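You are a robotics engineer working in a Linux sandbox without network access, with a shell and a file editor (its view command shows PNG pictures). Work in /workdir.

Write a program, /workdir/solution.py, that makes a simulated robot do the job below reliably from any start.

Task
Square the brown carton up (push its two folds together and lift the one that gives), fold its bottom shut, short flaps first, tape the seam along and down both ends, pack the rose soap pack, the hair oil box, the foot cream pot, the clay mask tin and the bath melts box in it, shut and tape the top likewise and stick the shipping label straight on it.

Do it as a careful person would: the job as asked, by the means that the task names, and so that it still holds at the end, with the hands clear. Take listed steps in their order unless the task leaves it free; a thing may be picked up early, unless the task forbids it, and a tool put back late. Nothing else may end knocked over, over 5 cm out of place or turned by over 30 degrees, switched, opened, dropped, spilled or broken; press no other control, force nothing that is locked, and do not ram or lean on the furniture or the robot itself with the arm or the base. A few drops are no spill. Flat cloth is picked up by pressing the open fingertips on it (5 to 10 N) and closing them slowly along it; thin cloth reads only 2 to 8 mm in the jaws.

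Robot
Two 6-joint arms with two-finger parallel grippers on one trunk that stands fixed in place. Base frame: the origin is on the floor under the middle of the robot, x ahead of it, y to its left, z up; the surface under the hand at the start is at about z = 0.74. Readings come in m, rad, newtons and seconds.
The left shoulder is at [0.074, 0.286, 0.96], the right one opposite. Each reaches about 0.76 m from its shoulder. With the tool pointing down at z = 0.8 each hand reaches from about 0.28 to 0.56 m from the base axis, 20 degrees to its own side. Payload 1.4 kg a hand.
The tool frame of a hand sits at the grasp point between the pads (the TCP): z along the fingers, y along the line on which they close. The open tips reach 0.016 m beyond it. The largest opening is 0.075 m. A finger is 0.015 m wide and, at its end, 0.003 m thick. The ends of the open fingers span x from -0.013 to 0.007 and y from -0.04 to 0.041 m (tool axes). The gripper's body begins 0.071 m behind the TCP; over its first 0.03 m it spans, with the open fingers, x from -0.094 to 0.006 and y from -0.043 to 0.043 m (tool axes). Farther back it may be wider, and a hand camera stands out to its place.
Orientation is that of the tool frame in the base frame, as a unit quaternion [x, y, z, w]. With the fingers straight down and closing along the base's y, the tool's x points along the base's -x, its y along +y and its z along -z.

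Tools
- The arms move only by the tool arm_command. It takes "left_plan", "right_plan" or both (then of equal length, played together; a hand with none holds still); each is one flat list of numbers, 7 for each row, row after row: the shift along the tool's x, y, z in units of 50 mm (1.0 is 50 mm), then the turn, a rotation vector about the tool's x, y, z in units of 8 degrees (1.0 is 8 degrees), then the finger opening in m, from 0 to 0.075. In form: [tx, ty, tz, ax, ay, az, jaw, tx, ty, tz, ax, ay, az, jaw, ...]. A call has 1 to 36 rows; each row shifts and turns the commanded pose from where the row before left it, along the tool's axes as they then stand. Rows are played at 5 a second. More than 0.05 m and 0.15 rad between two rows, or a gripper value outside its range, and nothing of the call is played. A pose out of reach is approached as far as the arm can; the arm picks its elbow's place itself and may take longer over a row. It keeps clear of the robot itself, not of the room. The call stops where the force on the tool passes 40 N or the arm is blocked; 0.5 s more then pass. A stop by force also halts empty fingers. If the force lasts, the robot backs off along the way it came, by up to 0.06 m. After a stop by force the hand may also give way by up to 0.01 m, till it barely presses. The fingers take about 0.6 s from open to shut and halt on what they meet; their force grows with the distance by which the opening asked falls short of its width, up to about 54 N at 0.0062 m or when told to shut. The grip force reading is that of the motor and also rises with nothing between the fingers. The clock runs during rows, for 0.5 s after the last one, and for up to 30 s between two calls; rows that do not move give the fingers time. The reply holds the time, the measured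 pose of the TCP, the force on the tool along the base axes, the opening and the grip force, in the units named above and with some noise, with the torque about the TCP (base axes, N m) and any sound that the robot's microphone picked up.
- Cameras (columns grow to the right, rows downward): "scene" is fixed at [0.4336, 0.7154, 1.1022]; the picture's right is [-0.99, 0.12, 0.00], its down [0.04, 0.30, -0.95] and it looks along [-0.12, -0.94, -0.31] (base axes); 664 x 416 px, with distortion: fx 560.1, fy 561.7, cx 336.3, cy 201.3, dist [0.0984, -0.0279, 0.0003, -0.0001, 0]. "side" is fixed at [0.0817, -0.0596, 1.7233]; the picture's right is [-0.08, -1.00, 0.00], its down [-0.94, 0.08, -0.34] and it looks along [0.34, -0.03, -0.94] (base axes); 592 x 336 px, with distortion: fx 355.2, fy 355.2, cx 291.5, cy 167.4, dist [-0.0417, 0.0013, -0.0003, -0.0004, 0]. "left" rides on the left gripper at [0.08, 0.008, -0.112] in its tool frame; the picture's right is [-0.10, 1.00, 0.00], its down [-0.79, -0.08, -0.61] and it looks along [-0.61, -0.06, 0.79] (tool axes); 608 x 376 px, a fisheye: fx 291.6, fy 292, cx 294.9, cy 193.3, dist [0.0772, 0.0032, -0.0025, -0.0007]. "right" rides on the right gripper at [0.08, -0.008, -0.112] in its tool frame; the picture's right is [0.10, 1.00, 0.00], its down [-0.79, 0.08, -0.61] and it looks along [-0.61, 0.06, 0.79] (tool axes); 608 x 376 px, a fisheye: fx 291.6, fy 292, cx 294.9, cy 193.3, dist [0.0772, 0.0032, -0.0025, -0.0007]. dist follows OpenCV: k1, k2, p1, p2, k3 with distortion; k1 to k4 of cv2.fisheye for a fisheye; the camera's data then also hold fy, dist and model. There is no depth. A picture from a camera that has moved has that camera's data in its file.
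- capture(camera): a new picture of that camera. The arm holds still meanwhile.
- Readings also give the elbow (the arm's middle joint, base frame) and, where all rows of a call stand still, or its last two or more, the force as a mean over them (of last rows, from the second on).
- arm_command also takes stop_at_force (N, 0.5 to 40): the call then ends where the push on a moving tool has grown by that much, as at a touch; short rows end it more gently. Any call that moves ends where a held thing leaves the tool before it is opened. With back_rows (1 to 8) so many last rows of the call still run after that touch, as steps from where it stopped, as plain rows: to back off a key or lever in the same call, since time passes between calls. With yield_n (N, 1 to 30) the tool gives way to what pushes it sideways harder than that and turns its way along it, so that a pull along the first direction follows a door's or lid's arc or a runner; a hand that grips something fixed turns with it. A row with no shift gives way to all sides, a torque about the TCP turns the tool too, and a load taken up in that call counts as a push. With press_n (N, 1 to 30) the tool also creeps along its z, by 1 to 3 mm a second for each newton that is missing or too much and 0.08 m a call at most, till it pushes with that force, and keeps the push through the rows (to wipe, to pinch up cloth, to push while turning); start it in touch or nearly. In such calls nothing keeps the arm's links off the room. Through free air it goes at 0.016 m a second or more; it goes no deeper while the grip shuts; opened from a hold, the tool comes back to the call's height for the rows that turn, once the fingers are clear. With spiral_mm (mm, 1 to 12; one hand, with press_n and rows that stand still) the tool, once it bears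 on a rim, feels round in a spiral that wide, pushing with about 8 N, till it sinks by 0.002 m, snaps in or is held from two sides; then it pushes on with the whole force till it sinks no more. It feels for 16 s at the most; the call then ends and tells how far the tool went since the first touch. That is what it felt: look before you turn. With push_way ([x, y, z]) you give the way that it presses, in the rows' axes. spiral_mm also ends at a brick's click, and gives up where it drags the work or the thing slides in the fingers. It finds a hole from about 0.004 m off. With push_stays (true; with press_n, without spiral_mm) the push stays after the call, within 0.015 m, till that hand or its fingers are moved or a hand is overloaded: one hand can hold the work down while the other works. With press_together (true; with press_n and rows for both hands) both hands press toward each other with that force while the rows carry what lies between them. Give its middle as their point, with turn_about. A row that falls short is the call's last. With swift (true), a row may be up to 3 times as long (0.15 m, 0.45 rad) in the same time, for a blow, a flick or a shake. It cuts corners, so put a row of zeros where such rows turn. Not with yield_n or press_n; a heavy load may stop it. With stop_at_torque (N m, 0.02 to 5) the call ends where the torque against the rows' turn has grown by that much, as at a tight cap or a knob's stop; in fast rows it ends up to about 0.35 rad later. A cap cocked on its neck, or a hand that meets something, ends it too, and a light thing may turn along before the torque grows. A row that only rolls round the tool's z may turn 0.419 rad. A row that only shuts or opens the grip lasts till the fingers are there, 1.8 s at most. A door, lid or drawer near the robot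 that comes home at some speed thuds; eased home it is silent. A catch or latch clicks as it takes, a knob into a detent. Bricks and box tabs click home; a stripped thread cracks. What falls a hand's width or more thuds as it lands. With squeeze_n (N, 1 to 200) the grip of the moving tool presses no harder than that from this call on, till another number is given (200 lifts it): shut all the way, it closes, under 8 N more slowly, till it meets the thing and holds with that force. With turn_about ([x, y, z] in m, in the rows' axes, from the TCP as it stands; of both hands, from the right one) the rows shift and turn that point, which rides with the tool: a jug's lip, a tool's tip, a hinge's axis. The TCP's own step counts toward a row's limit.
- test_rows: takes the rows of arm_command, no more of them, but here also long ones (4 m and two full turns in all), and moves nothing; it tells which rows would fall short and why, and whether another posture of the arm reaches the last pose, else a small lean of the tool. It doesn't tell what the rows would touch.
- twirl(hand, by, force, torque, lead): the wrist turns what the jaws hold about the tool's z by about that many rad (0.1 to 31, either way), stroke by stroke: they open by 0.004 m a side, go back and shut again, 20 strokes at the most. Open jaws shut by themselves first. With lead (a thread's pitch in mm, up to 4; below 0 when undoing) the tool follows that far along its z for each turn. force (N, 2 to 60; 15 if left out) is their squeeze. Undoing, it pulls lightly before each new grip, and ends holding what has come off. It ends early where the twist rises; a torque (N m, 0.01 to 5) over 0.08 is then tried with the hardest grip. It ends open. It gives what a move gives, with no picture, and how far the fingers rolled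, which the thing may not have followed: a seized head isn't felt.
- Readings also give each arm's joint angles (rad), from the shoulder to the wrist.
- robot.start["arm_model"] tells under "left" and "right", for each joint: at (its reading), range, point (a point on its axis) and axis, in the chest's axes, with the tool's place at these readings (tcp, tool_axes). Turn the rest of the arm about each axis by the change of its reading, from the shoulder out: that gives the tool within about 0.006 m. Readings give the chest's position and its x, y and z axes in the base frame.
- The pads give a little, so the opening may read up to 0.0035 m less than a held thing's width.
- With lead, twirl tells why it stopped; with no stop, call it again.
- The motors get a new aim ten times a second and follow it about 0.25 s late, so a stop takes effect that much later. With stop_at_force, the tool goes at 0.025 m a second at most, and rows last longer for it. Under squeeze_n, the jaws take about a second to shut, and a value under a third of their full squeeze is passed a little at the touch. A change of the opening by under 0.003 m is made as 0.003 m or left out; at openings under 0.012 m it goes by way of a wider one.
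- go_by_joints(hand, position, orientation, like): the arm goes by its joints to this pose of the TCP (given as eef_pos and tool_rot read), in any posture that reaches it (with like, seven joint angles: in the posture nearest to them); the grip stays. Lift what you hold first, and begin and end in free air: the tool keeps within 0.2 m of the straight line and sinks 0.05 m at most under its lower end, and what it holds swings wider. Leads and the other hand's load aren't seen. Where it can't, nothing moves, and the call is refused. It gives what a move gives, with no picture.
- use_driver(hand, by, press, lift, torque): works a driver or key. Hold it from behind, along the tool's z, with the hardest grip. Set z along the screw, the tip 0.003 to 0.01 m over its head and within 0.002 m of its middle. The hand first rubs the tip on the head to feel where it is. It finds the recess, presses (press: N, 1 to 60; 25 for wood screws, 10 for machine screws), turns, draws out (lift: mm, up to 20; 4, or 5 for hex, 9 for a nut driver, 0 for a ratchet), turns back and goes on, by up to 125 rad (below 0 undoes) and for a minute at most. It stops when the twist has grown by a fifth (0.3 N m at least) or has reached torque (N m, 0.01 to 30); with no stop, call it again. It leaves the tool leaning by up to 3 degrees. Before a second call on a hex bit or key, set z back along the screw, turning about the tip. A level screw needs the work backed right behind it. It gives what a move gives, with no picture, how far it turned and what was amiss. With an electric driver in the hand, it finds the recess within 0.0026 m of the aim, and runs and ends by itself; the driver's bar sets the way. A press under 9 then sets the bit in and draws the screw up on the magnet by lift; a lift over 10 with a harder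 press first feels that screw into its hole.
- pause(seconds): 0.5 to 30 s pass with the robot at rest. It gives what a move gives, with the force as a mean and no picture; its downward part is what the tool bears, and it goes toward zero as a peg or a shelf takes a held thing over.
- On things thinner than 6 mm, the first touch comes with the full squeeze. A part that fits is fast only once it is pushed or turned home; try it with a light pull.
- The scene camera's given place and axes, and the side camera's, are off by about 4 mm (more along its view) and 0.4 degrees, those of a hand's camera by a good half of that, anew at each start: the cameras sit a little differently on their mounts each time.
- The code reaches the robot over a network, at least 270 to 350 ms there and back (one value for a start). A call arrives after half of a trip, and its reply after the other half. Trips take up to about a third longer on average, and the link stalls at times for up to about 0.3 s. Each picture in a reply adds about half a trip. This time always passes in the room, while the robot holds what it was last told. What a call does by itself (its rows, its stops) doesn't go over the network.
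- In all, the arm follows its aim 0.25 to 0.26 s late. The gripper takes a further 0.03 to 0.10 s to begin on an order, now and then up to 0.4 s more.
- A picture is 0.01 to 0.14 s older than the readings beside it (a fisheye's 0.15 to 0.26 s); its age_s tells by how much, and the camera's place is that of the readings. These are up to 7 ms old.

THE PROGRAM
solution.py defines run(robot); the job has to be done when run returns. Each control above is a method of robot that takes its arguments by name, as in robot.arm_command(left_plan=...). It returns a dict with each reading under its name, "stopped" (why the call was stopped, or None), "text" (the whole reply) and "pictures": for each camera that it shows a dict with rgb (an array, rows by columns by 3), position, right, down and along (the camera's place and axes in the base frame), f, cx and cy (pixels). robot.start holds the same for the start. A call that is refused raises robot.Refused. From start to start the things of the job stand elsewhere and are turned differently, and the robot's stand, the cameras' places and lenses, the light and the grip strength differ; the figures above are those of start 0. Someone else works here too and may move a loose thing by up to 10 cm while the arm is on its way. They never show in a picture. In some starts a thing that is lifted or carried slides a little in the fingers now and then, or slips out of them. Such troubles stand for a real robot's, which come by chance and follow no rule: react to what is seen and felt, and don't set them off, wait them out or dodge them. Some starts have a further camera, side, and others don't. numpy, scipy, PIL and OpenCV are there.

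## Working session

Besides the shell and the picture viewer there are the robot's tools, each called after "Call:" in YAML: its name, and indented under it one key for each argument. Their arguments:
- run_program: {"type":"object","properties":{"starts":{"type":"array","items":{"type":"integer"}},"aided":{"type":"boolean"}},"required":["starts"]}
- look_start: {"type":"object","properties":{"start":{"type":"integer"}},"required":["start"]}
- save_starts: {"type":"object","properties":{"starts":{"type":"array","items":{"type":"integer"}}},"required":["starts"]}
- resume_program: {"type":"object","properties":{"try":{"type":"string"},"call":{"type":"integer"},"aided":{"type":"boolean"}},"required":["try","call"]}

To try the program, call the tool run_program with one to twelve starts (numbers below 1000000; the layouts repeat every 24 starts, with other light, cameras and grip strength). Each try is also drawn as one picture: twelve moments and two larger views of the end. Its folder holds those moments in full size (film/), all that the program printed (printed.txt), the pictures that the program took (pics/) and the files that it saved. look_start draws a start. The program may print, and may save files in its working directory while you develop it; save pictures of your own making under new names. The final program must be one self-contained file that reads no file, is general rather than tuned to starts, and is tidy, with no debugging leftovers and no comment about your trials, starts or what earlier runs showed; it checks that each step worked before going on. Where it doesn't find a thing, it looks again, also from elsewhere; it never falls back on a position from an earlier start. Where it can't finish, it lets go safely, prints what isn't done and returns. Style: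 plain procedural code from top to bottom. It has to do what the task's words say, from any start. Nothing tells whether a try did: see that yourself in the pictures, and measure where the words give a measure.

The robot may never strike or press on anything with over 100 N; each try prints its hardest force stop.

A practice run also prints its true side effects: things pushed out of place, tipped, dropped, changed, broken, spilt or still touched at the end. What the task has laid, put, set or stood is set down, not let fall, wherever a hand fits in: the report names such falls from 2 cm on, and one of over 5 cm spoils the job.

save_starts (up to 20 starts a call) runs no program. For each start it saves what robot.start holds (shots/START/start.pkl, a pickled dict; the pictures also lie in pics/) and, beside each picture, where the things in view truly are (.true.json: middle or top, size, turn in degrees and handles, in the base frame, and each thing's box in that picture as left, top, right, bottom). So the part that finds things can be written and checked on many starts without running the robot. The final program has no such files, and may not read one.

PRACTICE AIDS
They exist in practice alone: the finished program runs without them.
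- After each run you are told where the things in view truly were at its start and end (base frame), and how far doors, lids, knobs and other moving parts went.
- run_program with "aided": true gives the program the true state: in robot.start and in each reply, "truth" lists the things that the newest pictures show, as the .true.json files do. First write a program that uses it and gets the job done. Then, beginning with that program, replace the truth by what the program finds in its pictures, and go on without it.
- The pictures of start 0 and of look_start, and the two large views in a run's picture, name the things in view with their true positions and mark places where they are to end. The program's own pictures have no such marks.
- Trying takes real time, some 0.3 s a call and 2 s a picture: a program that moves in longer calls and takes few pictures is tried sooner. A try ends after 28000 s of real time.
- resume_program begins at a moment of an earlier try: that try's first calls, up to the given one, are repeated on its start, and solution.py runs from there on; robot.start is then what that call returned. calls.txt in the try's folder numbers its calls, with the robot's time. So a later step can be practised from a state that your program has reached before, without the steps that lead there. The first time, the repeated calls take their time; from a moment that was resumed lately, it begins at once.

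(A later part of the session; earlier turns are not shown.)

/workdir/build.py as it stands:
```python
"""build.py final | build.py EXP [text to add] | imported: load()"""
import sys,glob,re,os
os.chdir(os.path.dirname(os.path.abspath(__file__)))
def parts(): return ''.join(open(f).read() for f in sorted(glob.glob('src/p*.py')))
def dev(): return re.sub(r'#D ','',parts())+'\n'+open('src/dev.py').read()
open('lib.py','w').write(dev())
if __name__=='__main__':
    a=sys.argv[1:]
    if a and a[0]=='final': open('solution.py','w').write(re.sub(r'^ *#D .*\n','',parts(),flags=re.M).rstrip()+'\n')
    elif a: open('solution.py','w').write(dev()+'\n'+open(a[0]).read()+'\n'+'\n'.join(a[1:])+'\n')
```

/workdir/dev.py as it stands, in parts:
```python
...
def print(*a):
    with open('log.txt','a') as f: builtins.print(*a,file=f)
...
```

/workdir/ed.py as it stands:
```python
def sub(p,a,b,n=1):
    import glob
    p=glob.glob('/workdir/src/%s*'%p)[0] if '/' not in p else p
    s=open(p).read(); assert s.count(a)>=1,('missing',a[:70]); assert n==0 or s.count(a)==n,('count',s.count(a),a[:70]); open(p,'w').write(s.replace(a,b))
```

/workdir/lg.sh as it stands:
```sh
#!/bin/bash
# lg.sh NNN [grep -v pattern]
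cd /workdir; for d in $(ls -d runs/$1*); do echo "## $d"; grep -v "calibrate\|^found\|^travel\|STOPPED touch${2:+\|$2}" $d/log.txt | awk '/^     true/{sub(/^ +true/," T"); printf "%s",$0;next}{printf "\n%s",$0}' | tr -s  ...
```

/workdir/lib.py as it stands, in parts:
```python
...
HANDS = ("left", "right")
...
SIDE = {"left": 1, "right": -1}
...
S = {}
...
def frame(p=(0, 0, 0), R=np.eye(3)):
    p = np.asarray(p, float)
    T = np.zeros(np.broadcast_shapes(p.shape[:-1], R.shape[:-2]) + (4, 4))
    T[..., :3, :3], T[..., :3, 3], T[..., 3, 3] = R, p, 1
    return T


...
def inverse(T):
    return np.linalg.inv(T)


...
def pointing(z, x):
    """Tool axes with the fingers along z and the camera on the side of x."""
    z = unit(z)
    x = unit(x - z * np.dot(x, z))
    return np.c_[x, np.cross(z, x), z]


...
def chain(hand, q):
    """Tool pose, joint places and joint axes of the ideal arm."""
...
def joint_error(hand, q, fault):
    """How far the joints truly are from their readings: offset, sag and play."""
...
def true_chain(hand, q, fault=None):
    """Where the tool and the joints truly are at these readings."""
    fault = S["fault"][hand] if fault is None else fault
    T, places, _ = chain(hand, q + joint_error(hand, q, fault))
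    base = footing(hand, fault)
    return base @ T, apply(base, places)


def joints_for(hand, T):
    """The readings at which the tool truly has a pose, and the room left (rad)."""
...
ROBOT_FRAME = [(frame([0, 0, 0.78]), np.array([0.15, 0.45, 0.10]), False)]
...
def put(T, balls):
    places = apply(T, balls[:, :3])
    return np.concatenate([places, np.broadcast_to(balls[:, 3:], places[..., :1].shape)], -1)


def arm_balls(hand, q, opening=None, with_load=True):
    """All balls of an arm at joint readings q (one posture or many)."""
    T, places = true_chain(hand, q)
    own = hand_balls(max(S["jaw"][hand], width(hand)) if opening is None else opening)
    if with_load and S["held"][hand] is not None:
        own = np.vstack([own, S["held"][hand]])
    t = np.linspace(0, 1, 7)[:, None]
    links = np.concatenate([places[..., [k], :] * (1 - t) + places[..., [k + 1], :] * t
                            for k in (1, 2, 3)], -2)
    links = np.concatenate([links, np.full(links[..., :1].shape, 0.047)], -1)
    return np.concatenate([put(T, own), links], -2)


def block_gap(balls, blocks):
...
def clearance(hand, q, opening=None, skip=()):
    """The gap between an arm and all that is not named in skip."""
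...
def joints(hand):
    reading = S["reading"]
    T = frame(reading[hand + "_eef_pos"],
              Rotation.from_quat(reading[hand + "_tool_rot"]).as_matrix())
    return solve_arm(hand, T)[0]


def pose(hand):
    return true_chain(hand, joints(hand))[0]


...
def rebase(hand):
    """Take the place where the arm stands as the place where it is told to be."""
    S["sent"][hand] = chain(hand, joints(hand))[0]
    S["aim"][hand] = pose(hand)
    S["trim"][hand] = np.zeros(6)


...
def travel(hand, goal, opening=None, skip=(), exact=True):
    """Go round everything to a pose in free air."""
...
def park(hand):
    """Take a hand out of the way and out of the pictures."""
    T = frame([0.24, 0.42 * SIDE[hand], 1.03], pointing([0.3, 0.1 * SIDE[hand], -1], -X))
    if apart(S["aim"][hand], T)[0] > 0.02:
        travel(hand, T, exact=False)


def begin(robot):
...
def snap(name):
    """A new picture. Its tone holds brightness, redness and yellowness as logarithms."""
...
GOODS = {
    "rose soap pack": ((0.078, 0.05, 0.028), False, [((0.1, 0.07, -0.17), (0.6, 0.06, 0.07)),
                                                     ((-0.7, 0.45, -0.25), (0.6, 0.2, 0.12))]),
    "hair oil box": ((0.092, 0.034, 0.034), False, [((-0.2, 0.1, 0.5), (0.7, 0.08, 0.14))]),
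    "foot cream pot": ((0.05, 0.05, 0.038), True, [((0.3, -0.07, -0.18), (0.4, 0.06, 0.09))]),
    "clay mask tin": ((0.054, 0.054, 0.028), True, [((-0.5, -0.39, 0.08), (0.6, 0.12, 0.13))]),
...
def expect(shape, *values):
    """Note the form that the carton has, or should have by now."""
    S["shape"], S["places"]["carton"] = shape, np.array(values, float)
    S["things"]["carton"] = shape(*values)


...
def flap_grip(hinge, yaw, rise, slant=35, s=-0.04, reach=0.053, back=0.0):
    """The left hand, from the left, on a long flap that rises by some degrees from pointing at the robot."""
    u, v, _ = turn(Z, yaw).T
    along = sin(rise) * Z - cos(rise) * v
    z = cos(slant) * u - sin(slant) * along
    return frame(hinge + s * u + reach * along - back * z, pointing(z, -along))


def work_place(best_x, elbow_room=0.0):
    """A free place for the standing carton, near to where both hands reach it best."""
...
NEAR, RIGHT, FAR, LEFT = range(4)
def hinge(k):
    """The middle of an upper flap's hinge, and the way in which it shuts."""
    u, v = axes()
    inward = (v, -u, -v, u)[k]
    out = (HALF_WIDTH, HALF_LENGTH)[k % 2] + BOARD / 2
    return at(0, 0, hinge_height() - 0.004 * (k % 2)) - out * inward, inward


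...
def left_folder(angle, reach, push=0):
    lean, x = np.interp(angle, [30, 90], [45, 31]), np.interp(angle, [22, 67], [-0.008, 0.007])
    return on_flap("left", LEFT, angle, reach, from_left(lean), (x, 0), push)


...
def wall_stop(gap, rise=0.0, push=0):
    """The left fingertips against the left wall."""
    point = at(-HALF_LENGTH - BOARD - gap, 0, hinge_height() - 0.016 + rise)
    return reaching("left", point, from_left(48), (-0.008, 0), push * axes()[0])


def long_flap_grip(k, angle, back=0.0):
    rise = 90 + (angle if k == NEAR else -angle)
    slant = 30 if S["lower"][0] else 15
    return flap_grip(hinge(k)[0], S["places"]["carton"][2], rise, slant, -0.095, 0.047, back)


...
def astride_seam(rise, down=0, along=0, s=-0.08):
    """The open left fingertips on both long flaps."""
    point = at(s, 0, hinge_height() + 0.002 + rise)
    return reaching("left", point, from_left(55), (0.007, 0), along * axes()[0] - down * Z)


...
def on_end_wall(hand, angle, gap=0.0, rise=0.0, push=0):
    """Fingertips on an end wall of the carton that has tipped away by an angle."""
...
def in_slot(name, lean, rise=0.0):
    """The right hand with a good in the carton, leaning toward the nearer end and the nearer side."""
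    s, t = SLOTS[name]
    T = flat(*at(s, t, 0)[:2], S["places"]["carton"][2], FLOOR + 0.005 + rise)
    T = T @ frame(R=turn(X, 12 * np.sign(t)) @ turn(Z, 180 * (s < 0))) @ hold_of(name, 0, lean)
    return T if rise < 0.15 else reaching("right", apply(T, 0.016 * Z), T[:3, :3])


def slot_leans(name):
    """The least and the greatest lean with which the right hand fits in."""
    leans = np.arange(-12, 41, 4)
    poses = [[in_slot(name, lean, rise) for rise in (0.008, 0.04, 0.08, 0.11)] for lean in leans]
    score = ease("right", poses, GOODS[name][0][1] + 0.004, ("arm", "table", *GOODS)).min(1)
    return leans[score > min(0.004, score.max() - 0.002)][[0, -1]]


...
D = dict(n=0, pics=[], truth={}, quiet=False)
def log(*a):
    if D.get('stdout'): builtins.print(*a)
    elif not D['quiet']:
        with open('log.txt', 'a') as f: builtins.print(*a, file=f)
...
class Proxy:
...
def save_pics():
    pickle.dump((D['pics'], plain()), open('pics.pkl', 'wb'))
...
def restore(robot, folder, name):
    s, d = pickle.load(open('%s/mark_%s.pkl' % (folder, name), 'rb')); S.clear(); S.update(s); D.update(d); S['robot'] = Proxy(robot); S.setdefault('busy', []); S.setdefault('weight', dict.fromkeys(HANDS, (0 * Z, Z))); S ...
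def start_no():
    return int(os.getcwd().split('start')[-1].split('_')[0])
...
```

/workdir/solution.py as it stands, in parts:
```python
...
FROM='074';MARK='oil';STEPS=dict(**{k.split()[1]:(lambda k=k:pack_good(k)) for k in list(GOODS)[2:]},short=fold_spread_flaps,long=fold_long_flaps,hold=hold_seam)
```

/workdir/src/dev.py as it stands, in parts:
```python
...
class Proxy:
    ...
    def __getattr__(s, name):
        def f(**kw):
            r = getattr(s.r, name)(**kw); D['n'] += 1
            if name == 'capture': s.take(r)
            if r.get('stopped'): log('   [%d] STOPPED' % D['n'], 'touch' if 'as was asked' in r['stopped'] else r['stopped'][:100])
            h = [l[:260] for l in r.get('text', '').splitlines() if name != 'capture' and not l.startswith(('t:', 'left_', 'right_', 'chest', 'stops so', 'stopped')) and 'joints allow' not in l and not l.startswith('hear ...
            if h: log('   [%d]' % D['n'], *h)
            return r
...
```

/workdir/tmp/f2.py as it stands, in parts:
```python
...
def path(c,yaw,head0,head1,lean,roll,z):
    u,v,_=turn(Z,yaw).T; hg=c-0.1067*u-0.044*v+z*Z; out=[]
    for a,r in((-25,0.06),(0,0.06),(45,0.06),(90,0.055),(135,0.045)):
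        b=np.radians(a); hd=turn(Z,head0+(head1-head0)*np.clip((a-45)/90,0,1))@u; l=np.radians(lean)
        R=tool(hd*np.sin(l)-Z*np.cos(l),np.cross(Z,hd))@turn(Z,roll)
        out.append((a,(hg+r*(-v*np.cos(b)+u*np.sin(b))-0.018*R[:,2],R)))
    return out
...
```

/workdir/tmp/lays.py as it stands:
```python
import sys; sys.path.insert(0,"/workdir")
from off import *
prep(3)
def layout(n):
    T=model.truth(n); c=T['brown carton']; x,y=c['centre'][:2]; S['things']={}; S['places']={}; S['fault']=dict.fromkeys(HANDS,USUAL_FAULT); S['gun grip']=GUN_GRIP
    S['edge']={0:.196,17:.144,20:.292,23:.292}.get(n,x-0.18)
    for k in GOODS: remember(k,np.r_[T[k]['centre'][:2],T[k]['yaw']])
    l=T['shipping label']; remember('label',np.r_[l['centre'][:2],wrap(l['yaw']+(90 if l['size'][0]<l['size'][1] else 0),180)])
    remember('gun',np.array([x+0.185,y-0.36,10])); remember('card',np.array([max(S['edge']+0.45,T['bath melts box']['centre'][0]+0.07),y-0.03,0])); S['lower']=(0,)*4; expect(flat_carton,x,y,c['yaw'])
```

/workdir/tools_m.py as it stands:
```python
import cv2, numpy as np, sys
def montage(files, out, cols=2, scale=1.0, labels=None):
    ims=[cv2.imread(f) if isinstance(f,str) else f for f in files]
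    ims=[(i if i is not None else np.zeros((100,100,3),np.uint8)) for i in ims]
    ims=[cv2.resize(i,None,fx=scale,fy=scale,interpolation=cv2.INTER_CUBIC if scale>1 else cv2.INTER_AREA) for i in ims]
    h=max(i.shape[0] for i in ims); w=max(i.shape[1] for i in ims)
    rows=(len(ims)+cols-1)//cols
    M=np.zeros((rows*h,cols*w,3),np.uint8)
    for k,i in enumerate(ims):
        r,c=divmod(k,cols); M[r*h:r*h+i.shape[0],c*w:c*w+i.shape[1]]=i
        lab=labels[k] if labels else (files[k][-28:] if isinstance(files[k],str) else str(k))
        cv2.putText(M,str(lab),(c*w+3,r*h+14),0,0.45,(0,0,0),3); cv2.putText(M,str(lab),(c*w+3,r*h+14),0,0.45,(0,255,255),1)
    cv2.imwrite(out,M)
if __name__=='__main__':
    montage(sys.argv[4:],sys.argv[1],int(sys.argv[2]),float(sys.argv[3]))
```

```bash
cd /workdir; W=170 ./lg.sh 075 "choose\|seen\|heard"
```

```text
## runs/075_start6

pack foot cream pot [24 28] 0.019 None
[499] took foot cream pot t=884 | l 240 421 1029 F 0 0 0 w53.8 | r 397 -13 764 F 0 0 0 w49.3
 [511] the right forearm leant on something, up to 13 N
 [512] the right forearm leant on something, up to 20 N
 [513] the right forearm leant on something, up to 23 N
 [514] the right forearm leant on something, up to 35 N hardest press of base, trunk or arm so far: 35 N
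 [515] the right forearm leant on something, up to 21 N hardest press of base, trunk or arm so far: 35 N
[515] set t=912 | l 240 421 1029 F 0 1 -1 w53.8 | r 415 -194 785 F -4 1 6 w49.3
 off [37.339 12.948 5.282]
 [516] the right forearm leant on something, up to 16 N hardest press of base, trunk or arm so far: 35 N
 [517] the right forearm leant on something, up to 14 N hardest press of base, trunk or arm so far: 35 N T [0.501, -0.206, 0.79] -60.0 tilt 90 sh 87 bT=3 fT=-4 lT=-38 rT=
 good (array([-57., -14., 26.]), 53, 0)
== cream at call 518 t=916
pack clay mask tin [-4 12] 0.016 ('shift_good', 'left', array([ 0.479, -0.025, 240. ]))
 [519] hardest press of base, trunk or arm so far: 35 N
 [520] hardest press of base, trunk or arm so far: 35 N
 [524] hardest press of base, trunk or arm so far: 35 N
 [525] hardest press of base, trunk or arm so far: 35 N
 [526] hardest press of base, trunk or arm so far: 35 N
 [527] hardest press of base, trunk or arm so far: 35 N
 [528] hardest press of base, trunk or arm so far: 35 N
 [529] hardest press of base, trunk or arm so far: 35 N
 [530] hardest press of base, trunk or arm so far: 35 N
[530] took clay mask tin t=938 | l 541 62 765 F -6 3 0 w53.3 | r 239 -422 1028 F 1 -1 0 w57.3
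 [531] hardest press of base, trunk or arm so far: 35 N
 [532] hardest press of base, trunk or arm so far: 35 N
 [533] hardest press of base, trunk or arm so far: 35 N
 [534] hardest press of base, trunk or arm so far: 35 N
 [535] hardest press of base, trunk or arm so far: 35 N
 [536] hardest press of base, trunk or arm so far: 35 N
[536] set t=950 | l 478 -20 762 F 2 0 6 w53.3 | r 239 -422 1028 F 1 0 0 w57.3
 off [-1.845 -0.268 -4.064]
 [537] hardest press of base, trunk or arm so far: 35 N
 [538] hardest press of base, trunk or arm so far: 35 N
pack clay mask tin [-4 12] 0.028 None
 [539] hardest press of base, trunk or arm so far: 35 N
 [540] hardest press of base, trunk or arm so far: 35 N
 [544] hardest press of base, trunk or arm so far: 35 N
 [545] hardest press of base, trunk or arm so far: 35 N
 [546] hardest press of base, trunk or arm so far: 35 N
 [547] hardest press of base, trunk or arm so far: 35 N
 [548] hardest press of base, trunk or arm so far: 35 N
[548] took clay mask tin t=974 | l 238 422 1027 F 0 0 1 w73.3 | r 482 -26 764 F -4 -3 0 w53.0
 [549] hardest press of base, trunk or arm so far: 35 N
 [550] hardest press of base, trunk or arm so far: 35 N
 [554] hardest press of base, trunk or arm so far: 35 N
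 [555] hardest press of base, trunk or arm so far: 35 N
 [556] hardest press of base, trunk or arm so far: 35 N
 [557] hardest press of base, trunk or arm so far: 35 N
 [558] hardest press of base, trunk or arm so far: 35 N
 [559] hardest press of base, trunk or arm so far: 35 N
 [560] the right forearm leant on something, up to 5 N hardest press of base, trunk or arm so far: 35 N
 [561] the right forearm leant on something, up to 9 N hardest press of base, trunk or arm so far: 35 N
 [562] the right forearm leant on something, up to 11 N hardest press of base, trunk or arm so far: 35 N
 [563] the right forearm leant on something, up to 25 N hardest press of base, trunk or arm so far: 35 N
[563] set t=995 | l 238 422 1027 F 0 0 0 w73.3 | r 437 -252 776 F -2 2 8 w53.0
 off [21.134 6.973 -1.847]
 [564] the right forearm leant on something, up to 25 N hardest press of base, trunk or arm so far: 35 N
 [565] the right forearm leant on something, up to 24 N hardest press of base, trunk or arm so far: 35 N T [0.5, -0.206, 0.79] -59.0 tilt 90 sh 87 bT=3 fT=-3 lT=-38 rT=-3
 good (array([ -2., -10., 18.]), -63, 0)
== mask at call 566 t=999
pack bath melts box [28 36] 0.037 None
 [567] hardest press of base, trunk or arm so far: 35 N
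 [571] hardest press of base, trunk or arm so far: 35 N
 [572] hardest press of base, trunk or arm so far: 35 N
 [573] hardest press of base, trunk or arm so far: 35 N
 [574] hardest press of base, trunk or arm so far: 35 N
 [575] hardest press of base, trunk or arm so far: 35 N
 [576] hardest press of base, trunk or arm so far: 35 N
 [577] hardest press of base, trunk or arm so far: 35 N
[577] took bath melts box t=1017 | l 238 422 1027 F 0 0 1 w73.3 | r 417 79 763 F 3 3 1 w45.6
 [578] hardest press of base, trunk or arm so far: 35 N
 [579] hardest press of base, trunk or arm so far: 35 N
 [583] hardest press of base, trunk or arm so far: 35 N
 [584] hardest press of base, trunk or arm so far: 35 N
 [585] hardest press of base, trunk or arm so far: 35 N
 [586] hardest press of base, trunk or arm so far: 35 N
 [587] hardest press of base, trunk or arm so far: 35 N
 [588] hardest press of base, trunk or arm so far: 35 N
 [589] hardest press of base, trunk or arm so far: 35 N
 [590] hardest press of base, trunk or arm so far: 35 N
 [591] the right forearm leant on something, up to 6 N hardest press of base, trunk or arm so far: 35 N
[591] set t=1038 | l 238 422 1027 F 0 1 0 w73.3 | r 450 -314 774 F -3 -2 5 w45.6
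 off [ 8.063 0.296 -4.836]
 [592] the right forearm leant on something, up to 6 N hardest press of base, trunk or arm so far: 35 N
 [593] the right forearm leant on something, up to 6 N hardest press of base, trunk or arm so far: 35 N T [0.5, -0.206, 0.79] -59.0 tilt 90 sh 87 bT=3 fT=-4 lT=-38 rT=-36
 good (array([ 66., -21., 25.]), -1, 0)
== melts at call 594 t=1042
 [595] hardest press of base, trunk or arm so far: 35 N
 [596] hardest press of base, trunk or arm so far: 35 N
 [601] hardest press of base, trunk or arm so far: 35 N
 [602] STOPPED stopped in row 17 (left hand): the force on the tool passed its limit at 47 N (the readings are from
 [602] hardest press of base, trunk or arm so far: 35 N
[602] 75 t=1060 | l 373 -137 869 F 2 -4 0 w0.0 | r 509 -343 904 F -4 0 1 w0.0 T [0.509, -0.207, 0.79] -59.0 tilt 90 sh 87 bT=3 fT=-4 rT=2
 [604] STOPPED stopped in row 6 (left hand): the force on the tool passed its limit at 45 N (the readings are from 
 [604] hardest press of base, trunk or arm so far: 35 N
[604] deep t=1062 | l 370 -137 867 F 1 -1 3 w0.0 | r 513 -346 899 F -4 -2 1 w0.0 T [0.509, -0.207, 0.79] -59.0 tilt 90 sh 87 bT=3 fT=-4 lT=2 rT=2
 [606] hardest press of base, trunk or arm so far: 35 N
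 [607] STOPPED stopped in row 5 (left hand): the force on the tool passed its limit at 47 N (the readings are from 
 [607] hardest press of base, trunk or arm so far: 35 N
== short at call 611 t=1075
 [612] hardest press of base, trunk or arm so far: 35 N
 [613] hardest press of base, trunk or arm so far: 35 N
 [614] hardest press of base, trunk or arm so far: 35 N
 [615] hardest press of base, trunk or arm so far: 35 N
 [616] hardest press of base, trunk or arm so far: 35 N
[616] far pinch t=1088 | l 463 -124 876 F -4 8 -2 w0.0 | r 518 -360 899 F 1 -6 0 w0.0 T [0.541, -0.225, 0.79] -72.0 tilt 90 sh 87 bT=3 fT=-4 lT=2 rT=2
 [618] hardest press of base, trunk or arm so far: 35 N
 [619] hardest press of base, trunk or arm so far: 35 N
 [620] hardest press of base, trunk or arm so far: 35 N
 [621] STOPPED stopped in row 2 (right hand): the force on the tool passed its limit at 42 N (the readings are from
 [621] hardest press of base, trunk or arm so far: 35 N
 [622] STOPPED stopped in row 6 (right hand): the force on the tool passed its limit at 43 N (the readings are from
 [622] hardest press of base, trunk or arm so far: 35 N
[622] chord t=1098 | l 526 -76 885 F 3 4 1 w0.0 | r 354 -243 886 F -4 -1 2 w0.0 T [0.486, -0.216, 0.79] -138.0 tilt 90 sh 87 bT=3 fT=-4 lT=2 rT=2
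 [624] hardest press of base, trunk or arm so far: 35 N
[624] 45 t=1101 | l 502 -115 904 F -3 0 12 w0.0 | r 352 -246 885 F -2 0 3 w0.0 T [0.487, -0.221, 0.79] -141.0 tilt 90 sh 87 bT=2 fT=-4 lT=29 rT=2
 [626] hardest press of base, trunk or arm so far: 35 N
 [627] hardest press of base, trunk or arm so far: 35 N
[627] 62 t=1105 | l 500 -112 918 F 0 11 29 w0.0 | r 382 -254 939 F 2 0 0 w0.0 T [0.501, -0.211, 0.79] -138.0 tilt 90 sh 87 bT=3 fT=-3 lT=23
 [629] hardest press of base, trunk or arm so far: 35 N
 [630] hardest press of base, trunk or arm so far: 35 N
 [631] hardest press of base, trunk or arm so far: 35 N
 [632] hardest press of base, trunk or arm so far: 35 N
 [633] hardest press of base, trunk or arm so far: 35 N
[633] taken t=1115 | l 499 -111 919 F 3 9 28 w0.0 | r 483 -255 879 F -1 -1 4 w0.0 T [0.501, -0.211, 0.79] -138.0 tilt 90 sh 87 bT=3 lT=23
 [635] hardest press of base, trunk or arm so far: 35 N
 [636] hardest press of base, trunk or arm so far: 35 N
[636] let go t=1118 | l 440 -96 918 F 0 8 23 w9.9 | r 484 -255 877 F -4 -1 0 w0.0 T [0.501, -0.196, 0.796] -126.0 tilt 92 sh 87 bT=-50 lT=4 rT=-2
 [638] hardest press of base, trunk or arm so far: 35 N
[638] down t=1120 | l 435 -96 884 F 2 -1 9 w9.9 | r 483 -256 853 F -2 -2 10 w0.0 T [0.496, -0.19, 0.79] -126.0 tilt 90 sh 87 bT=-57 fT=2 lT=4 rT=-2
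 searched [ 0.414 -0.174 -28.491 97.452 1.047 90. 84.104 90.201] 0.37 err -49 85 yaw -82.5 sh 87 bT=-57 fT=2 lT=4 rT=-2
 [643] left hand out of reach, approached as far as the arm can: row 11 (row 11: the arm would meet the robot's body; short by 0.004 m and 0.035 rad) hardest press of bas
 [644] left hand out of reach, approached as far as the arm can: row 1 (row 1: the arm would meet the robot's body; short by 0.011 m and 0.087 rad) hardest press of base,
 [645] hardest press of base, trunk or arm so far: 35 N
[645] near pinch t=1129 | l 320 -161 873 F 2 1 0 w0.0 | r 478 -250 852 F 0 0 10 w0.0 T [0.447, -0.165, 0.79] -98.0 tilt 90 sh 87 bT=-47 fT=-8 lT=4 rT=-2
 [647] left hand out of reach, approached as far as the arm can: row 1 (row 1: the arm would meet the robot's body; short by 0.005 m and 0.087 rad) hardest press of base,
[647] 62 t=1130 | l 320 -161 873 F 3 -3 0 w0.0 | r 478 -250 852 F -1 0 10 w0.0 T [0.447, -0.165, 0.79] -98.0 tilt 90 sh 87 bT=-47 fT=-8 lT=4 rT=-2
 [649] hardest press of base, trunk or arm so far: 35 N
 [650] hardest press of base, trunk or arm so far: 35 N
 [651] hardest press of base, trunk or arm so far: 35 N
 [652] hardest press of base, trunk or arm so far: 35 N
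 [653] hardest press of base, trunk or arm so far: 35 N
[653] taken t=1138 | l 317 -162 871 F 1 -2 0 w0.0 | r 407 -215 876 F -1 0 1 w0.0 T [0.413, -0.18, 0.803] -107.0 tilt 101 sh 87 bT=-31 lT=4 rT=-2
 [655] hardest press of base, trunk or arm so far: 35 N
 [656] left hand out of reach, approached as far as the arm can: row 1 (row 1: the arm would meet the robot's body; short by 0.004 m and 0.105 rad) hardest press of base,
[656] let go t=1141 | l 317 -162 871 F 0 -3 -1 w9.9 | r 408 -215 876 F -1 0 2 w0.0 T [0.413, -0.18, 0.803] -107.0 tilt 101 sh 87 bT=-31 lT=4 rT=-2
 [658] hardest press of base, trunk or arm so far: 35 N
[658] down t=1143 | l 317 -162 871 F 1 -3 -1 w9.9 | r 407 -214 858 F 3 -1 27 w0.0 T [0.415, -0.181, 0.801] -108.0 tilt 99 sh 87 bT=-31 fT=2 lT=4 rT=-2
 [660] hardest press of base, trunk or arm so far: 35 N
 [661] hardest press of base, trunk or arm so far: 35 N
 searched [ 0.334 -0.153 -35.493 100.608 54.335 92.637 49.218 90.256] 0.28 err -47 92 yaw 72.5 sh 87 bT=-30 lT=4 rT=-2
 [666] hardest press of base, trunk or arm so far: 35 N
 [667] hardest press of base, trunk or arm so far: 35 N
 searched [ 0.384 -0.124 -35.717 90.775 53.342 90.518 43.905 93.099] 0.25 err 1 122 yaw 72.3 sh 87 bT=-30 lT=4 rT=-2
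 [672] hardest press of base, trunk or arm so far: 35 N
 [673] hardest press of base, trunk or arm so far: 35 N
 searched [ 0.419 -0.166 -27.166 92.114 24.845 90.57 37.288 94.405] 0.28 err 27 85 yaw 80.8 sh 87 bT=-30 lT=4 rT=-2
 [678] hardest press of base, trunk or arm so far: 35 N
 [679] hardest press of base, trunk or arm so far: 35 N
```

```bash
cd /workdir; python3 - <<'E'
from ed import sub
sub('/workdir/src/dev.py',"and 'joints allow' not in l","and 'joints allow' not in l and not l.startswith('hardest press')")
E
sed -i 's/grep -v "calibrate/grep -v "] hardest press\\|calibrate/' lg.sh; ls runs/075_start6/film | head -20; ls runs/075_start6/pics | sed -n 1,40p | tr '\n' ' '; grep -n "^51[0-8]\b" runs/075_start6/calls.txt | cut -c1-150
```

```text
00_631s.png
01_743s.png
02_873s.png
03_927s.png
04_1006s.png
05_1060s.png
06_1098s.png
07_1115s.png
08_1121s.png
09_1139s.png
10_1151s.png
11_1177s.png
553_right.json 553_right.png 556_scene.json 556_scene.png 557_side.json 557_side.png 558_right.json 558_right.png 568_scene.json 568_scene.png 569_side.json 569_side.png 570_right.json 570_right.png 584_right.json 584_right.png 587_scene.json 587_scene.png 588_side.json 588_side.png 589_left.json 589_left.png 607_scene.json 607_scene.png 608_side.json 608_side.png 609_right.json 609_right.png 617_scene.json 617_scene.png 618_side.json 618_side.png 619_right.json 619_right.png 632_right.json 632_right.png 634_scene.json 634_scene.png 635_side.json 635_side.png 510:510 904.0 s arm_command
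511:511 905.4 s arm_command
512:512 906.7 s arm_command
513:513 907.9 s arm_command
514:514 910.0 s arm_command
515:515 911.8 s arm_command
516:516 913.1 s arm_command
517:517 916.5 s arm_command
518:518 916.8 s capture
```

View /workdir/runs/075_start6/film.png

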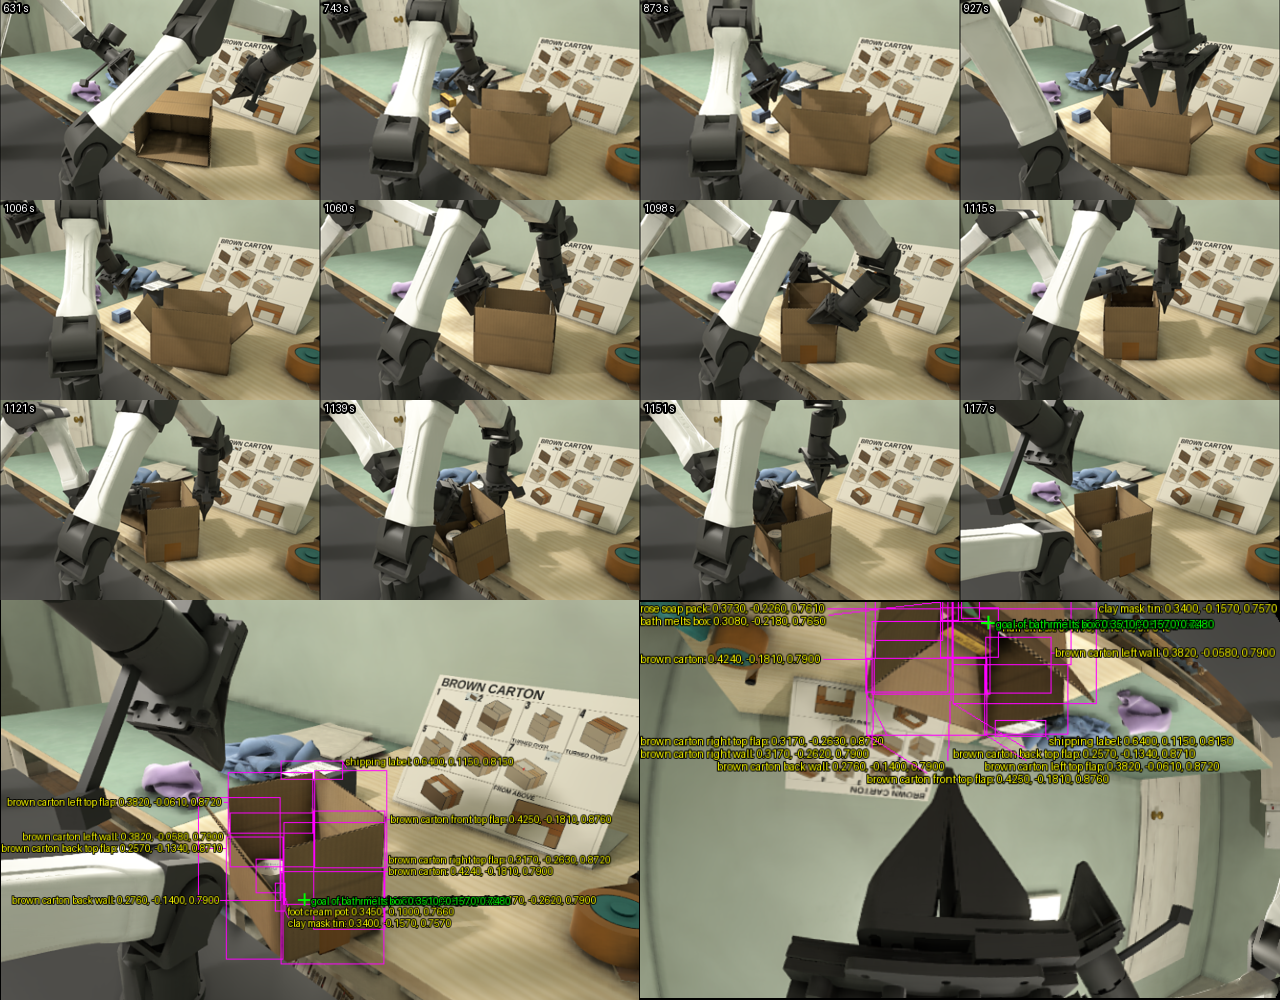

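```bash
cd /workdir; cat > exp/look.py <<'E'
import glob
def run(robot):
    restore(robot, glob.glob('/workdir/runs/%s_start%d' % (FROM, start_no()))[0], MARK)
    S['reading']=robot.start
    for h in HANDS: rebase(h)
    log(np.degrees(joints('right')).round(), pose('right').round(3))
    S['things'].pop('foot cream pot',0)
    travel('left',frame([0.3,0.02,0.98],pointing([0.55,-0.8,-0.2],-Z)),exact=False)
    for c in ('scene','side','left'): snap(c)
    save_pics()
E
python3 build.py exp/look.py "FROM='074';MARK='oil'"; cat sh2.py
```

```text
import sys,pickle,subprocess,numpy as np,os,glob
from tools_m import montage
a=sys.argv[1:]; d=sorted(glob.glob('runs/%s*'%a[0]))[-1] if a[0]!='-' else sorted(glob.glob('runs/*'))[-1]
P=pickle.load(open(d+'/pics.pkl','rb'))[0]; cols=int(a[1]); sc=float(a[2])
if len(a)>3:
    k=a[3].split(','); rng=[[int(v) for v in x.split('-')] for x in k if x[0].isdigit()]; nm=[x for x in k if not x[0].isdigit()]
    P=[p for p in P if (not nm or p['name'] in nm) and (not rng or any(r[0]<=p['n']<=r[-1] for r in rng))]
print(len(P))
montage([np.clip(255*(p['rgb'][:,:,::-1]/255.)**0.85,0,255).astype(np.uint8) for p in P],'tmp/a.png',cols,sc,[p['tag'] for p in P])
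```

Call:
resume_program:
  try: "075_start6"
  call: 514
  aided: true

```text
start 6: the program ran to its end; ended at 916 s after 4 calls; force stops 0; side effects: order cream is still touched; order carton front top is still touched; order oil is still touched; picture: runs/076_start6/film.png
truly, at the start (base frame, m): brown carton middle [0.525, -0.155, 0.742], turned -90.0 degrees; rose soap pack middle [0.443, 0.167, 0.754], turned 77.0 degrees; brown carton inside top [0.483, -0.155, 0.818], turned -90.0 degrees; hair oil box middle [0.535, 0.183, 0.757], turned 78.0 degrees; foot cream pot middle [0.4, -0.02, 0.759], turned -7.0 degrees; clay mask tin middle [0.543, 0.063, 0.754], turned 20.0 degrees; bath melts box middle [0.421, 0.079, 0.758], turned 4.0 degrees; shipping label middle [0.64, 0.115, 0.815], turned -90.0 degrees; purple face cloth middle [0.452, 0.385, 0.768], its own corners [[0.475, 0.497, 0.743], [0.511, 0.38, 0.745], [0.418, 0.271, 0.743], [0.516, 0.402, 0.786]], 21% lying open; brown carton left bottom flap middle [0.443, -0.125, 0.748], turned to 0.0 degrees (shut 90.0, open 0.0); brown carton front bottom flap middle [0.439, -0.155, 0.742], turned to 0.0 degrees (shut 90.0, open 0.0); brown carton back bottom flap middle [0.439, -0.305, 0.751], turned to 0.0 degrees (shut 90.0, open 0.0); brown carton left wall middle [0.525, -0.125, 0.748], turned to 2.0 degrees (shut 90.0, open 0.0); brown carton right bottom flap middle [0.443, -0.335, 0.744], turned to -0.0 degrees (shut 90.0, open 0.0); brown carton back wall middle [0.525, -0.305, 0.751], turned to 178.0 degrees (shut 90.0, open 0.0); brown carton left top flap middle [0.607, -0.125, 0.748], turned to 0.0 degrees (shut 90.0, open 0.0)
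truly, at the end (base frame, m): brown carton middle [0.5, -0.201, 0.789], turned -59.0 degrees; rose soap pack middle [0.485, -0.274, 0.765], turned -60.0 degrees; brown carton inside top [0.431, -0.243, 0.754], turned -59.0 degrees; hair oil box middle [0.462, -0.179, 0.765], turned -59.0 degrees; foot cream pot middle [0.413, -0.188, 0.78], turned 174.0 degrees; clay mask tin middle [0.543, 0.063, 0.754], turned 20.0 degrees; bath melts box middle [0.421, 0.079, 0.758], turned 4.0 degrees; shipping label middle [0.64, 0.115, 0.815], turned -90.0 degrees; brown carton left bottom flap middle [0.398, -0.186, 0.752], turned to 89.7 degrees (shut 90.0, open 0.0); brown carton left wall middle [0.38, -0.152, 0.796], turned to 87.4 degrees (shut 90.0, open 0.0); brown carton front bottom flap middle [0.464, -0.223, 0.745], turned to 90.0 degrees (shut 90.0, open 0.0); brown carton back bottom flap middle [0.401, -0.268, 0.752], turned to 89.9 degrees (shut 90.0, open 0.0); brown carton back wall middle [0.372, -0.286, 0.803], turned to 92.6 degrees (shut 90.0, open 0.0); brown carton left top flap middle [0.373, -0.129, 0.87], turned to -38.6 degrees (shut 90.0, open 0.0); brown carton right bottom flap middle [0.467, -0.305, 0.752], turned to 89.7 degrees (shut 90.0, open 0.0); brown carton front top flap middle [0.511, -0.194, 0.875], turned to -7.9 degrees (shut 90.0, open 0.0)
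truly, parts that move: brown carton left bottom flap turns from 90 (shut) to 0 (open) degrees: 0 at the start, 0 to 89.7 on the way, 89.7 at the end; brown carton front bottom flap turns from 90 (shut) to 0 (open) degrees: 0 at the start, 0 to 90.1 on the way, 90 at the end; brown carton back bottom flap turns from 90 (shut) to 0 (open) degrees: 0 at the start, 0 to 90 on the way, 89.9 at the end; brown carton left wall turns from 90 (shut) to 0 (open) degrees: 2 at the start, 2 to 87.4 on the way, 87.4 at the end; brown carton right bottom flap turns from 90 (shut) to 0 (open) degrees: -0 at the start, -0 to 89.7 on the way, 89.7 at the end; brown carton back wall turns from 90 (shut) to 0 (open) degrees: 178 at the start, 92.6 to 178 on the way, 92.6 at the end; brown carton left top flap turns from 90 (shut) to 0 (open) degrees: 0 at the start, -41.3 to 0 on the way, -38.6 at the end; brown carton front top flap turns from 90 (shut) to 0 (open) degrees: -1.3 at the start, -8.5 to -1.3 on the way, -7.9 at the end
```

```bash
cd /workdir; ./lg.sh 076; python3 sh2.py 076 2 1 scene,side,left
```

```text
## runs/076_start6

[ 15. 43. 92. 60. 72. -111.] [[ 0.462 -0.849 -0.256 0.415]
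 [-0.798 -0.524 0.299 -0.195]
 [-0.388 0.066 -0.919 0.784]
 [ 0. 0. 0. 1. ]]
 [489] the right forearm leant on something, up to 14 N

3
```

View /workdir/tmp/a.png

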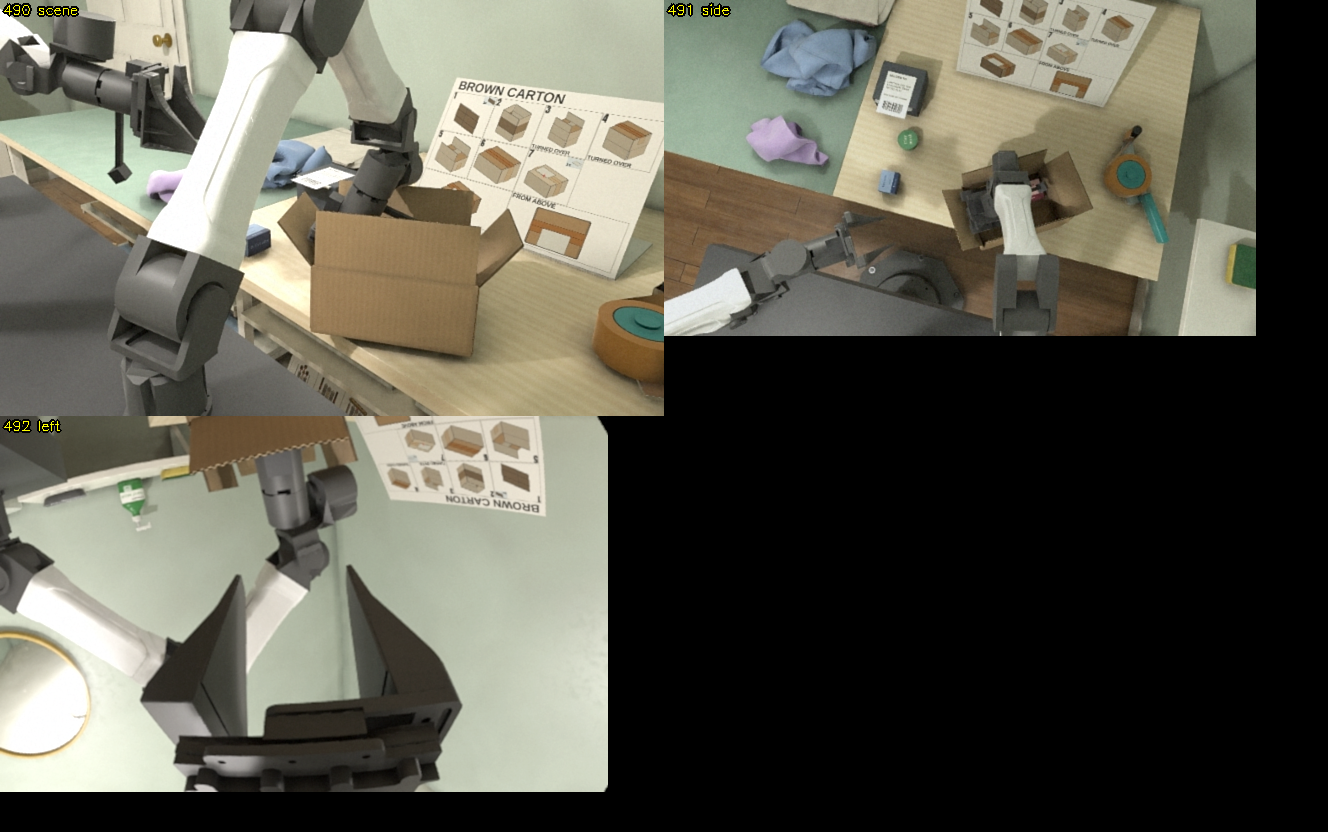

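```bash
cd /workdir; python3 - <<'E'
from ed import sub
sub('p1_','''    """Where the tool and the joints truly are at these readings."""
    fault = S["fault"][hand] if fault is None else fault
    T, places, _ = chain(hand, q + joint_error(hand, q, fault))
''','''    """Where the tool, the joints and the wrist's motor truly are at these readings."""
    fault = S["fault"][hand] if fault is None else fault
    T, places, axes = chain(hand, q + joint_error(hand, q, fault))
    places[..., 5, :] += 0.055 * SIDE[hand] * axes[..., 4, :]
''')
sub('p2_','''    links = np.concatenate([links, np.full(links[..., :1].shape, 0.047)], -1)
    return np.concatenate([put(T, own), links], -2)''','''    links = np.concatenate([links, np.full(links[..., :1].shape, 0.047)], -1)
    motor = np.concatenate([places[..., 5:, :], np.full(places[..., 5:, :1].shape, 0.033)], -1)
    return np.concatenate([put(T, own), links, motor], -2)''')
E
grep -n "true_chain" src/*.py | cut -c1-120; python3 build.py; cat > tmp/t7.py <<'E'
import sys; sys.path.insert(0,"/workdir/tmp")
from lays import *
D['stdout']=0; D['quiet']=1
S['weight']={}; S['held']=dict.fromkeys(HANDS)
for n in (6,17):
  for far in (0,-15,-25,-35):
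    layout(n); w=work_place(0.42,0.08); S['lower']=(90,)*4; expect(standing,*w,90,-8,-38,far,-38); r=[]
    for k in GOODS:
        ls=slot_leans(k)
        r.append('%s %s %s'%(k[:4],ls,[int(1000*clearance('right',joints_for('right',np.array([in_slot(k,l,r) for r in (0.0,0.04,0.08,0.11)]))[0],GOODS[k][0][1]+0.004,('arm','table',*GOODS)).min()) for l in ls]))
    print(n,far,*r)
for n in range(24):
    layout(n); w=work_place(0.42,0.08); S['lower']=(90,)*4; expect(standing,*w,90,-8,-38,-25,-38)
    f=lambda P:'%d/%d'%(100*joints_for('left',np.array(P))[1].min(),1000*block_gap(arm_balls('left',joints_for('left',np.array(P))[0],0.04),ROBOT_FRAME).min())
    print(n,w,'spread',f([flap_grip(hinge(FAR)[0],w[2],a) for a in (90,135,145)]),'far',f([long_flap_grip(FAR,a,b) for a in (-25,62) for b in (0,0.07)]),'near',*[f([long_flap_grip(NEAR,a,b) for b in (0,0.07)]) for a in (0,-10,62)])
E
python3 tmp/t7.py
```

```text
src/p1_base.py:200:def true_chain(hand, q, fault=None):
src/p2_world.py:68:    T, places = true_chain(hand, q)
src/p3_motion.py:11:    return true_chain(hand, joints(hand))[0]
src/p4_vision.py:11:        tool = true_chain(pic["name"], pic["q"], fault)[0]
src/p4_vision.py:52:            [balls, put(true_chain(hand, q)[0], pic["held"][hand])])
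src/p7_survey.py:23:            travel(hand, true_chain(hand, q)[0], exact=False)
6 0 rose [24 28] [5, 2] hair [20 24] [3, 6] foot [24 24] [-11, -11] clay [ 4 16] [-11, -10] bath [28 32] [4, 2]
6 -15 rose [24 28] [5, 2] hair [20 24] [3, 6] foot [28 28] [0, 0] clay [ 0 12] [3, 2] bath [28 32] [4, 6]
6 -25 rose [24 28] [5, 2] hair [20 24] [3, 6] foot [28 28] [0, 0] clay [ 0 12] [6, 2] bath [28 32] [4, 6]
6 -35 rose [24 28] [5, 2] hair [20 24] [3, 6] foot [28 28] [0, 0] clay [ 0 12] [6, 2] bath [28 32] [4, 6]
17 0 rose [24 28] [5, 2] hair [20 20] [3, 3] foot [24 24] [-11, -11] clay [ 4 16] [-10, -9] bath [28 32] [4, 6]
17 -15 rose [24 28] [5, 2] hair [20 20] [3, 3] foot [28 28] [0, 0] clay [ 0 12] [4, 2] bath [28 32] [4, 6]
17 -25 rose [24 28] [5, 2] hair [20 20] [3, 3] foot [28 28] [0, 0] clay [ 0 12] [6, 2] bath [28 32] [4, 6]
17 -35 rose [24 28] [5, 2] hair [20 20] [3, 3] foot [28 28] [0, 0] clay [ 0 12] [6, 2] bath [28 32] [4, 6]
0 [  0.39  -0.23 -58.  ] spread 63/32 far 56/6 near 89/7 93/3 52/32
1 [  0.42  -0.22 -58.  ] spread 48/32 far 52/17 near 90/30 92/21 59/32
2 [  0.42  -0.28 -58.  ] spread 18/32 far 69/17 near 114/30 108/21 65/32
3 [  0.41  -0.18 -58.  ] spread 55/32 far 42/12 near 73/21 75/13 55/32
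4 [  0.38  -0.3  -54.  ] spread 57/32 far 63/6 near 98/3 86/0 54/17
5 [  0.42  -0.26 -58.  ] spread 29/32 far 63/17 near 106/30 110/21 63/32
6 [  0.45  -0.24 -58.  ] spread 12/32 far 58/32 near 103/32 105/32 69/32
7 [  0.43  -0.23 -58.  ] spread 34/32 far 55/23 near 95/32 98/29 63/32
8 [  0.41  -0.18 -58.  ] spread 55/32 far 42/12 near 73/21 75/13 55/32
9 [  0.42  -0.2  -58.  ] spread 56/32 far 47/17 near 82/30 84/21 58/32
10 [  0.42  -0.22 -58.  ] spread 48/32 far 52/17 near 90/30 92/21 59/32
11 [  0.42  -0.2  -58.  ] spread 56/32 far 47/17 near 82/30 84/21 58/32
12 [  0.41  -0.21 -58.  ] spread 59/32 far 50/12 near 84/21 87/13 56/32
13 [  0.45  -0.3  -58.  ] spread -17/32 far 66/32 near 84/32 80/32 75/32
14 [  0.41  -0.24 -58.  ] spread 47/32 far 58/12 near 96/21 100/13 58/32
15 [  0.38  -0.26 -54.  ] spread 75/32 far 65/6 near 106/3 105/0 48/17
16 [  0.41  -0.18 -58.  ] spread 55/32 far 42/12 near 73/21 75/13 55/32
17 [  0.39  -0.3  -62.  ] spread 11/32 far 67/9 near 114/18 109/9 67/32
18 [  0.42  -0.26 -58.  ] spread 29/32 far 63/17 near 106/30 110/21 63/32
19 [  0.43  -0.28 -58.  ] spread 10/32 far 69/23 near 110/32 105/29 68/32
20 [  0.41  -0.19 -58.  ] spread 56/32 far 44/12 near 76/21 79/13 55/32
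21 [  0.41  -0.18 -58.  ] spread 55/32 far 42/12 near 73/21 75/13 55/32
22 [  0.42  -0.26 -58.  ] spread 29/32 far 63/17 near 106/30 110/21 63/32
23 [  0.44  -0.3  -58.  ] spread -9/32 far 74/30 near 88/32 83/32 73/32
```

```bash
cd /workdir; cat > exp/body.py <<'E'
def run(robot):
    begin(Proxy(robot)); park('right'); S['things']={}
    out=[]
    def rows_for(hand,poses):
        cur=S['sent'][hand]; r=[]
        for q in joints_for(hand,np.array(poses))[0]:
            T=chain(hand,q)[0]; st=inverse(cur)@T; cur=T
            r+=[*(st[:3,3]/0.05),*(Rotation.from_matrix(st[:3,:3]).as_rotvec(degrees=True)/8),0.04]
        return [float(x) for x in r]
    for low in (90,0):
      S['lower']=(low,)*4
      for yaw in (-50,-58,-66):
        for nm,f in (('near0',lambda:long_flap_grip(NEAR,-8,0.0)),('near62',lambda:long_flap_grip(NEAR,62,0.06)),('far',lambda:long_flap_grip(FAR,-22,0.05)),('astr',lambda:astride_seam(0.0)),('fold',lambda:left_folder(-50,0.08)),('stop',lambda:wall_stop(0.02)),('end',lambda:on_end_wall('left',90,0.03))):
            if not low and yaw!=-58: continue
            poses=[]
            for x in np.arange(0.46,0.19,-0.008):
                expect(standing,x,-0.2,yaw,90,0,0,0,0); poses.append(f())
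            r=robot.test_rows(left_plan=rows_for('left',poses))
            m=re.findall(r"row (\d+): the arm would meet the robot's body",r['text'])
            q,room=joints_for('left',np.array(poses)); B=arm_balls('left',q,0.04)
            if m:
                k=int(m[0])-1; g=block_gap(B[k][:,None],ROBOT_FRAME); i=g.argmin()
                log(low,yaw,nm,'x %.3f'%(0.46-0.008*k),'gap %d'%(1000*g[i]),'ball',i-len(g),B[k][i].round(3)); out.append((q[k],q[k-1]))
            else: log(low,yaw,nm,'none',r['text'][:150].replace('\n',' '))
    pickle.dump(out,open('body.pkl','wb'))
E
python3 build.py exp/body.py
```

```text
(no output)
```

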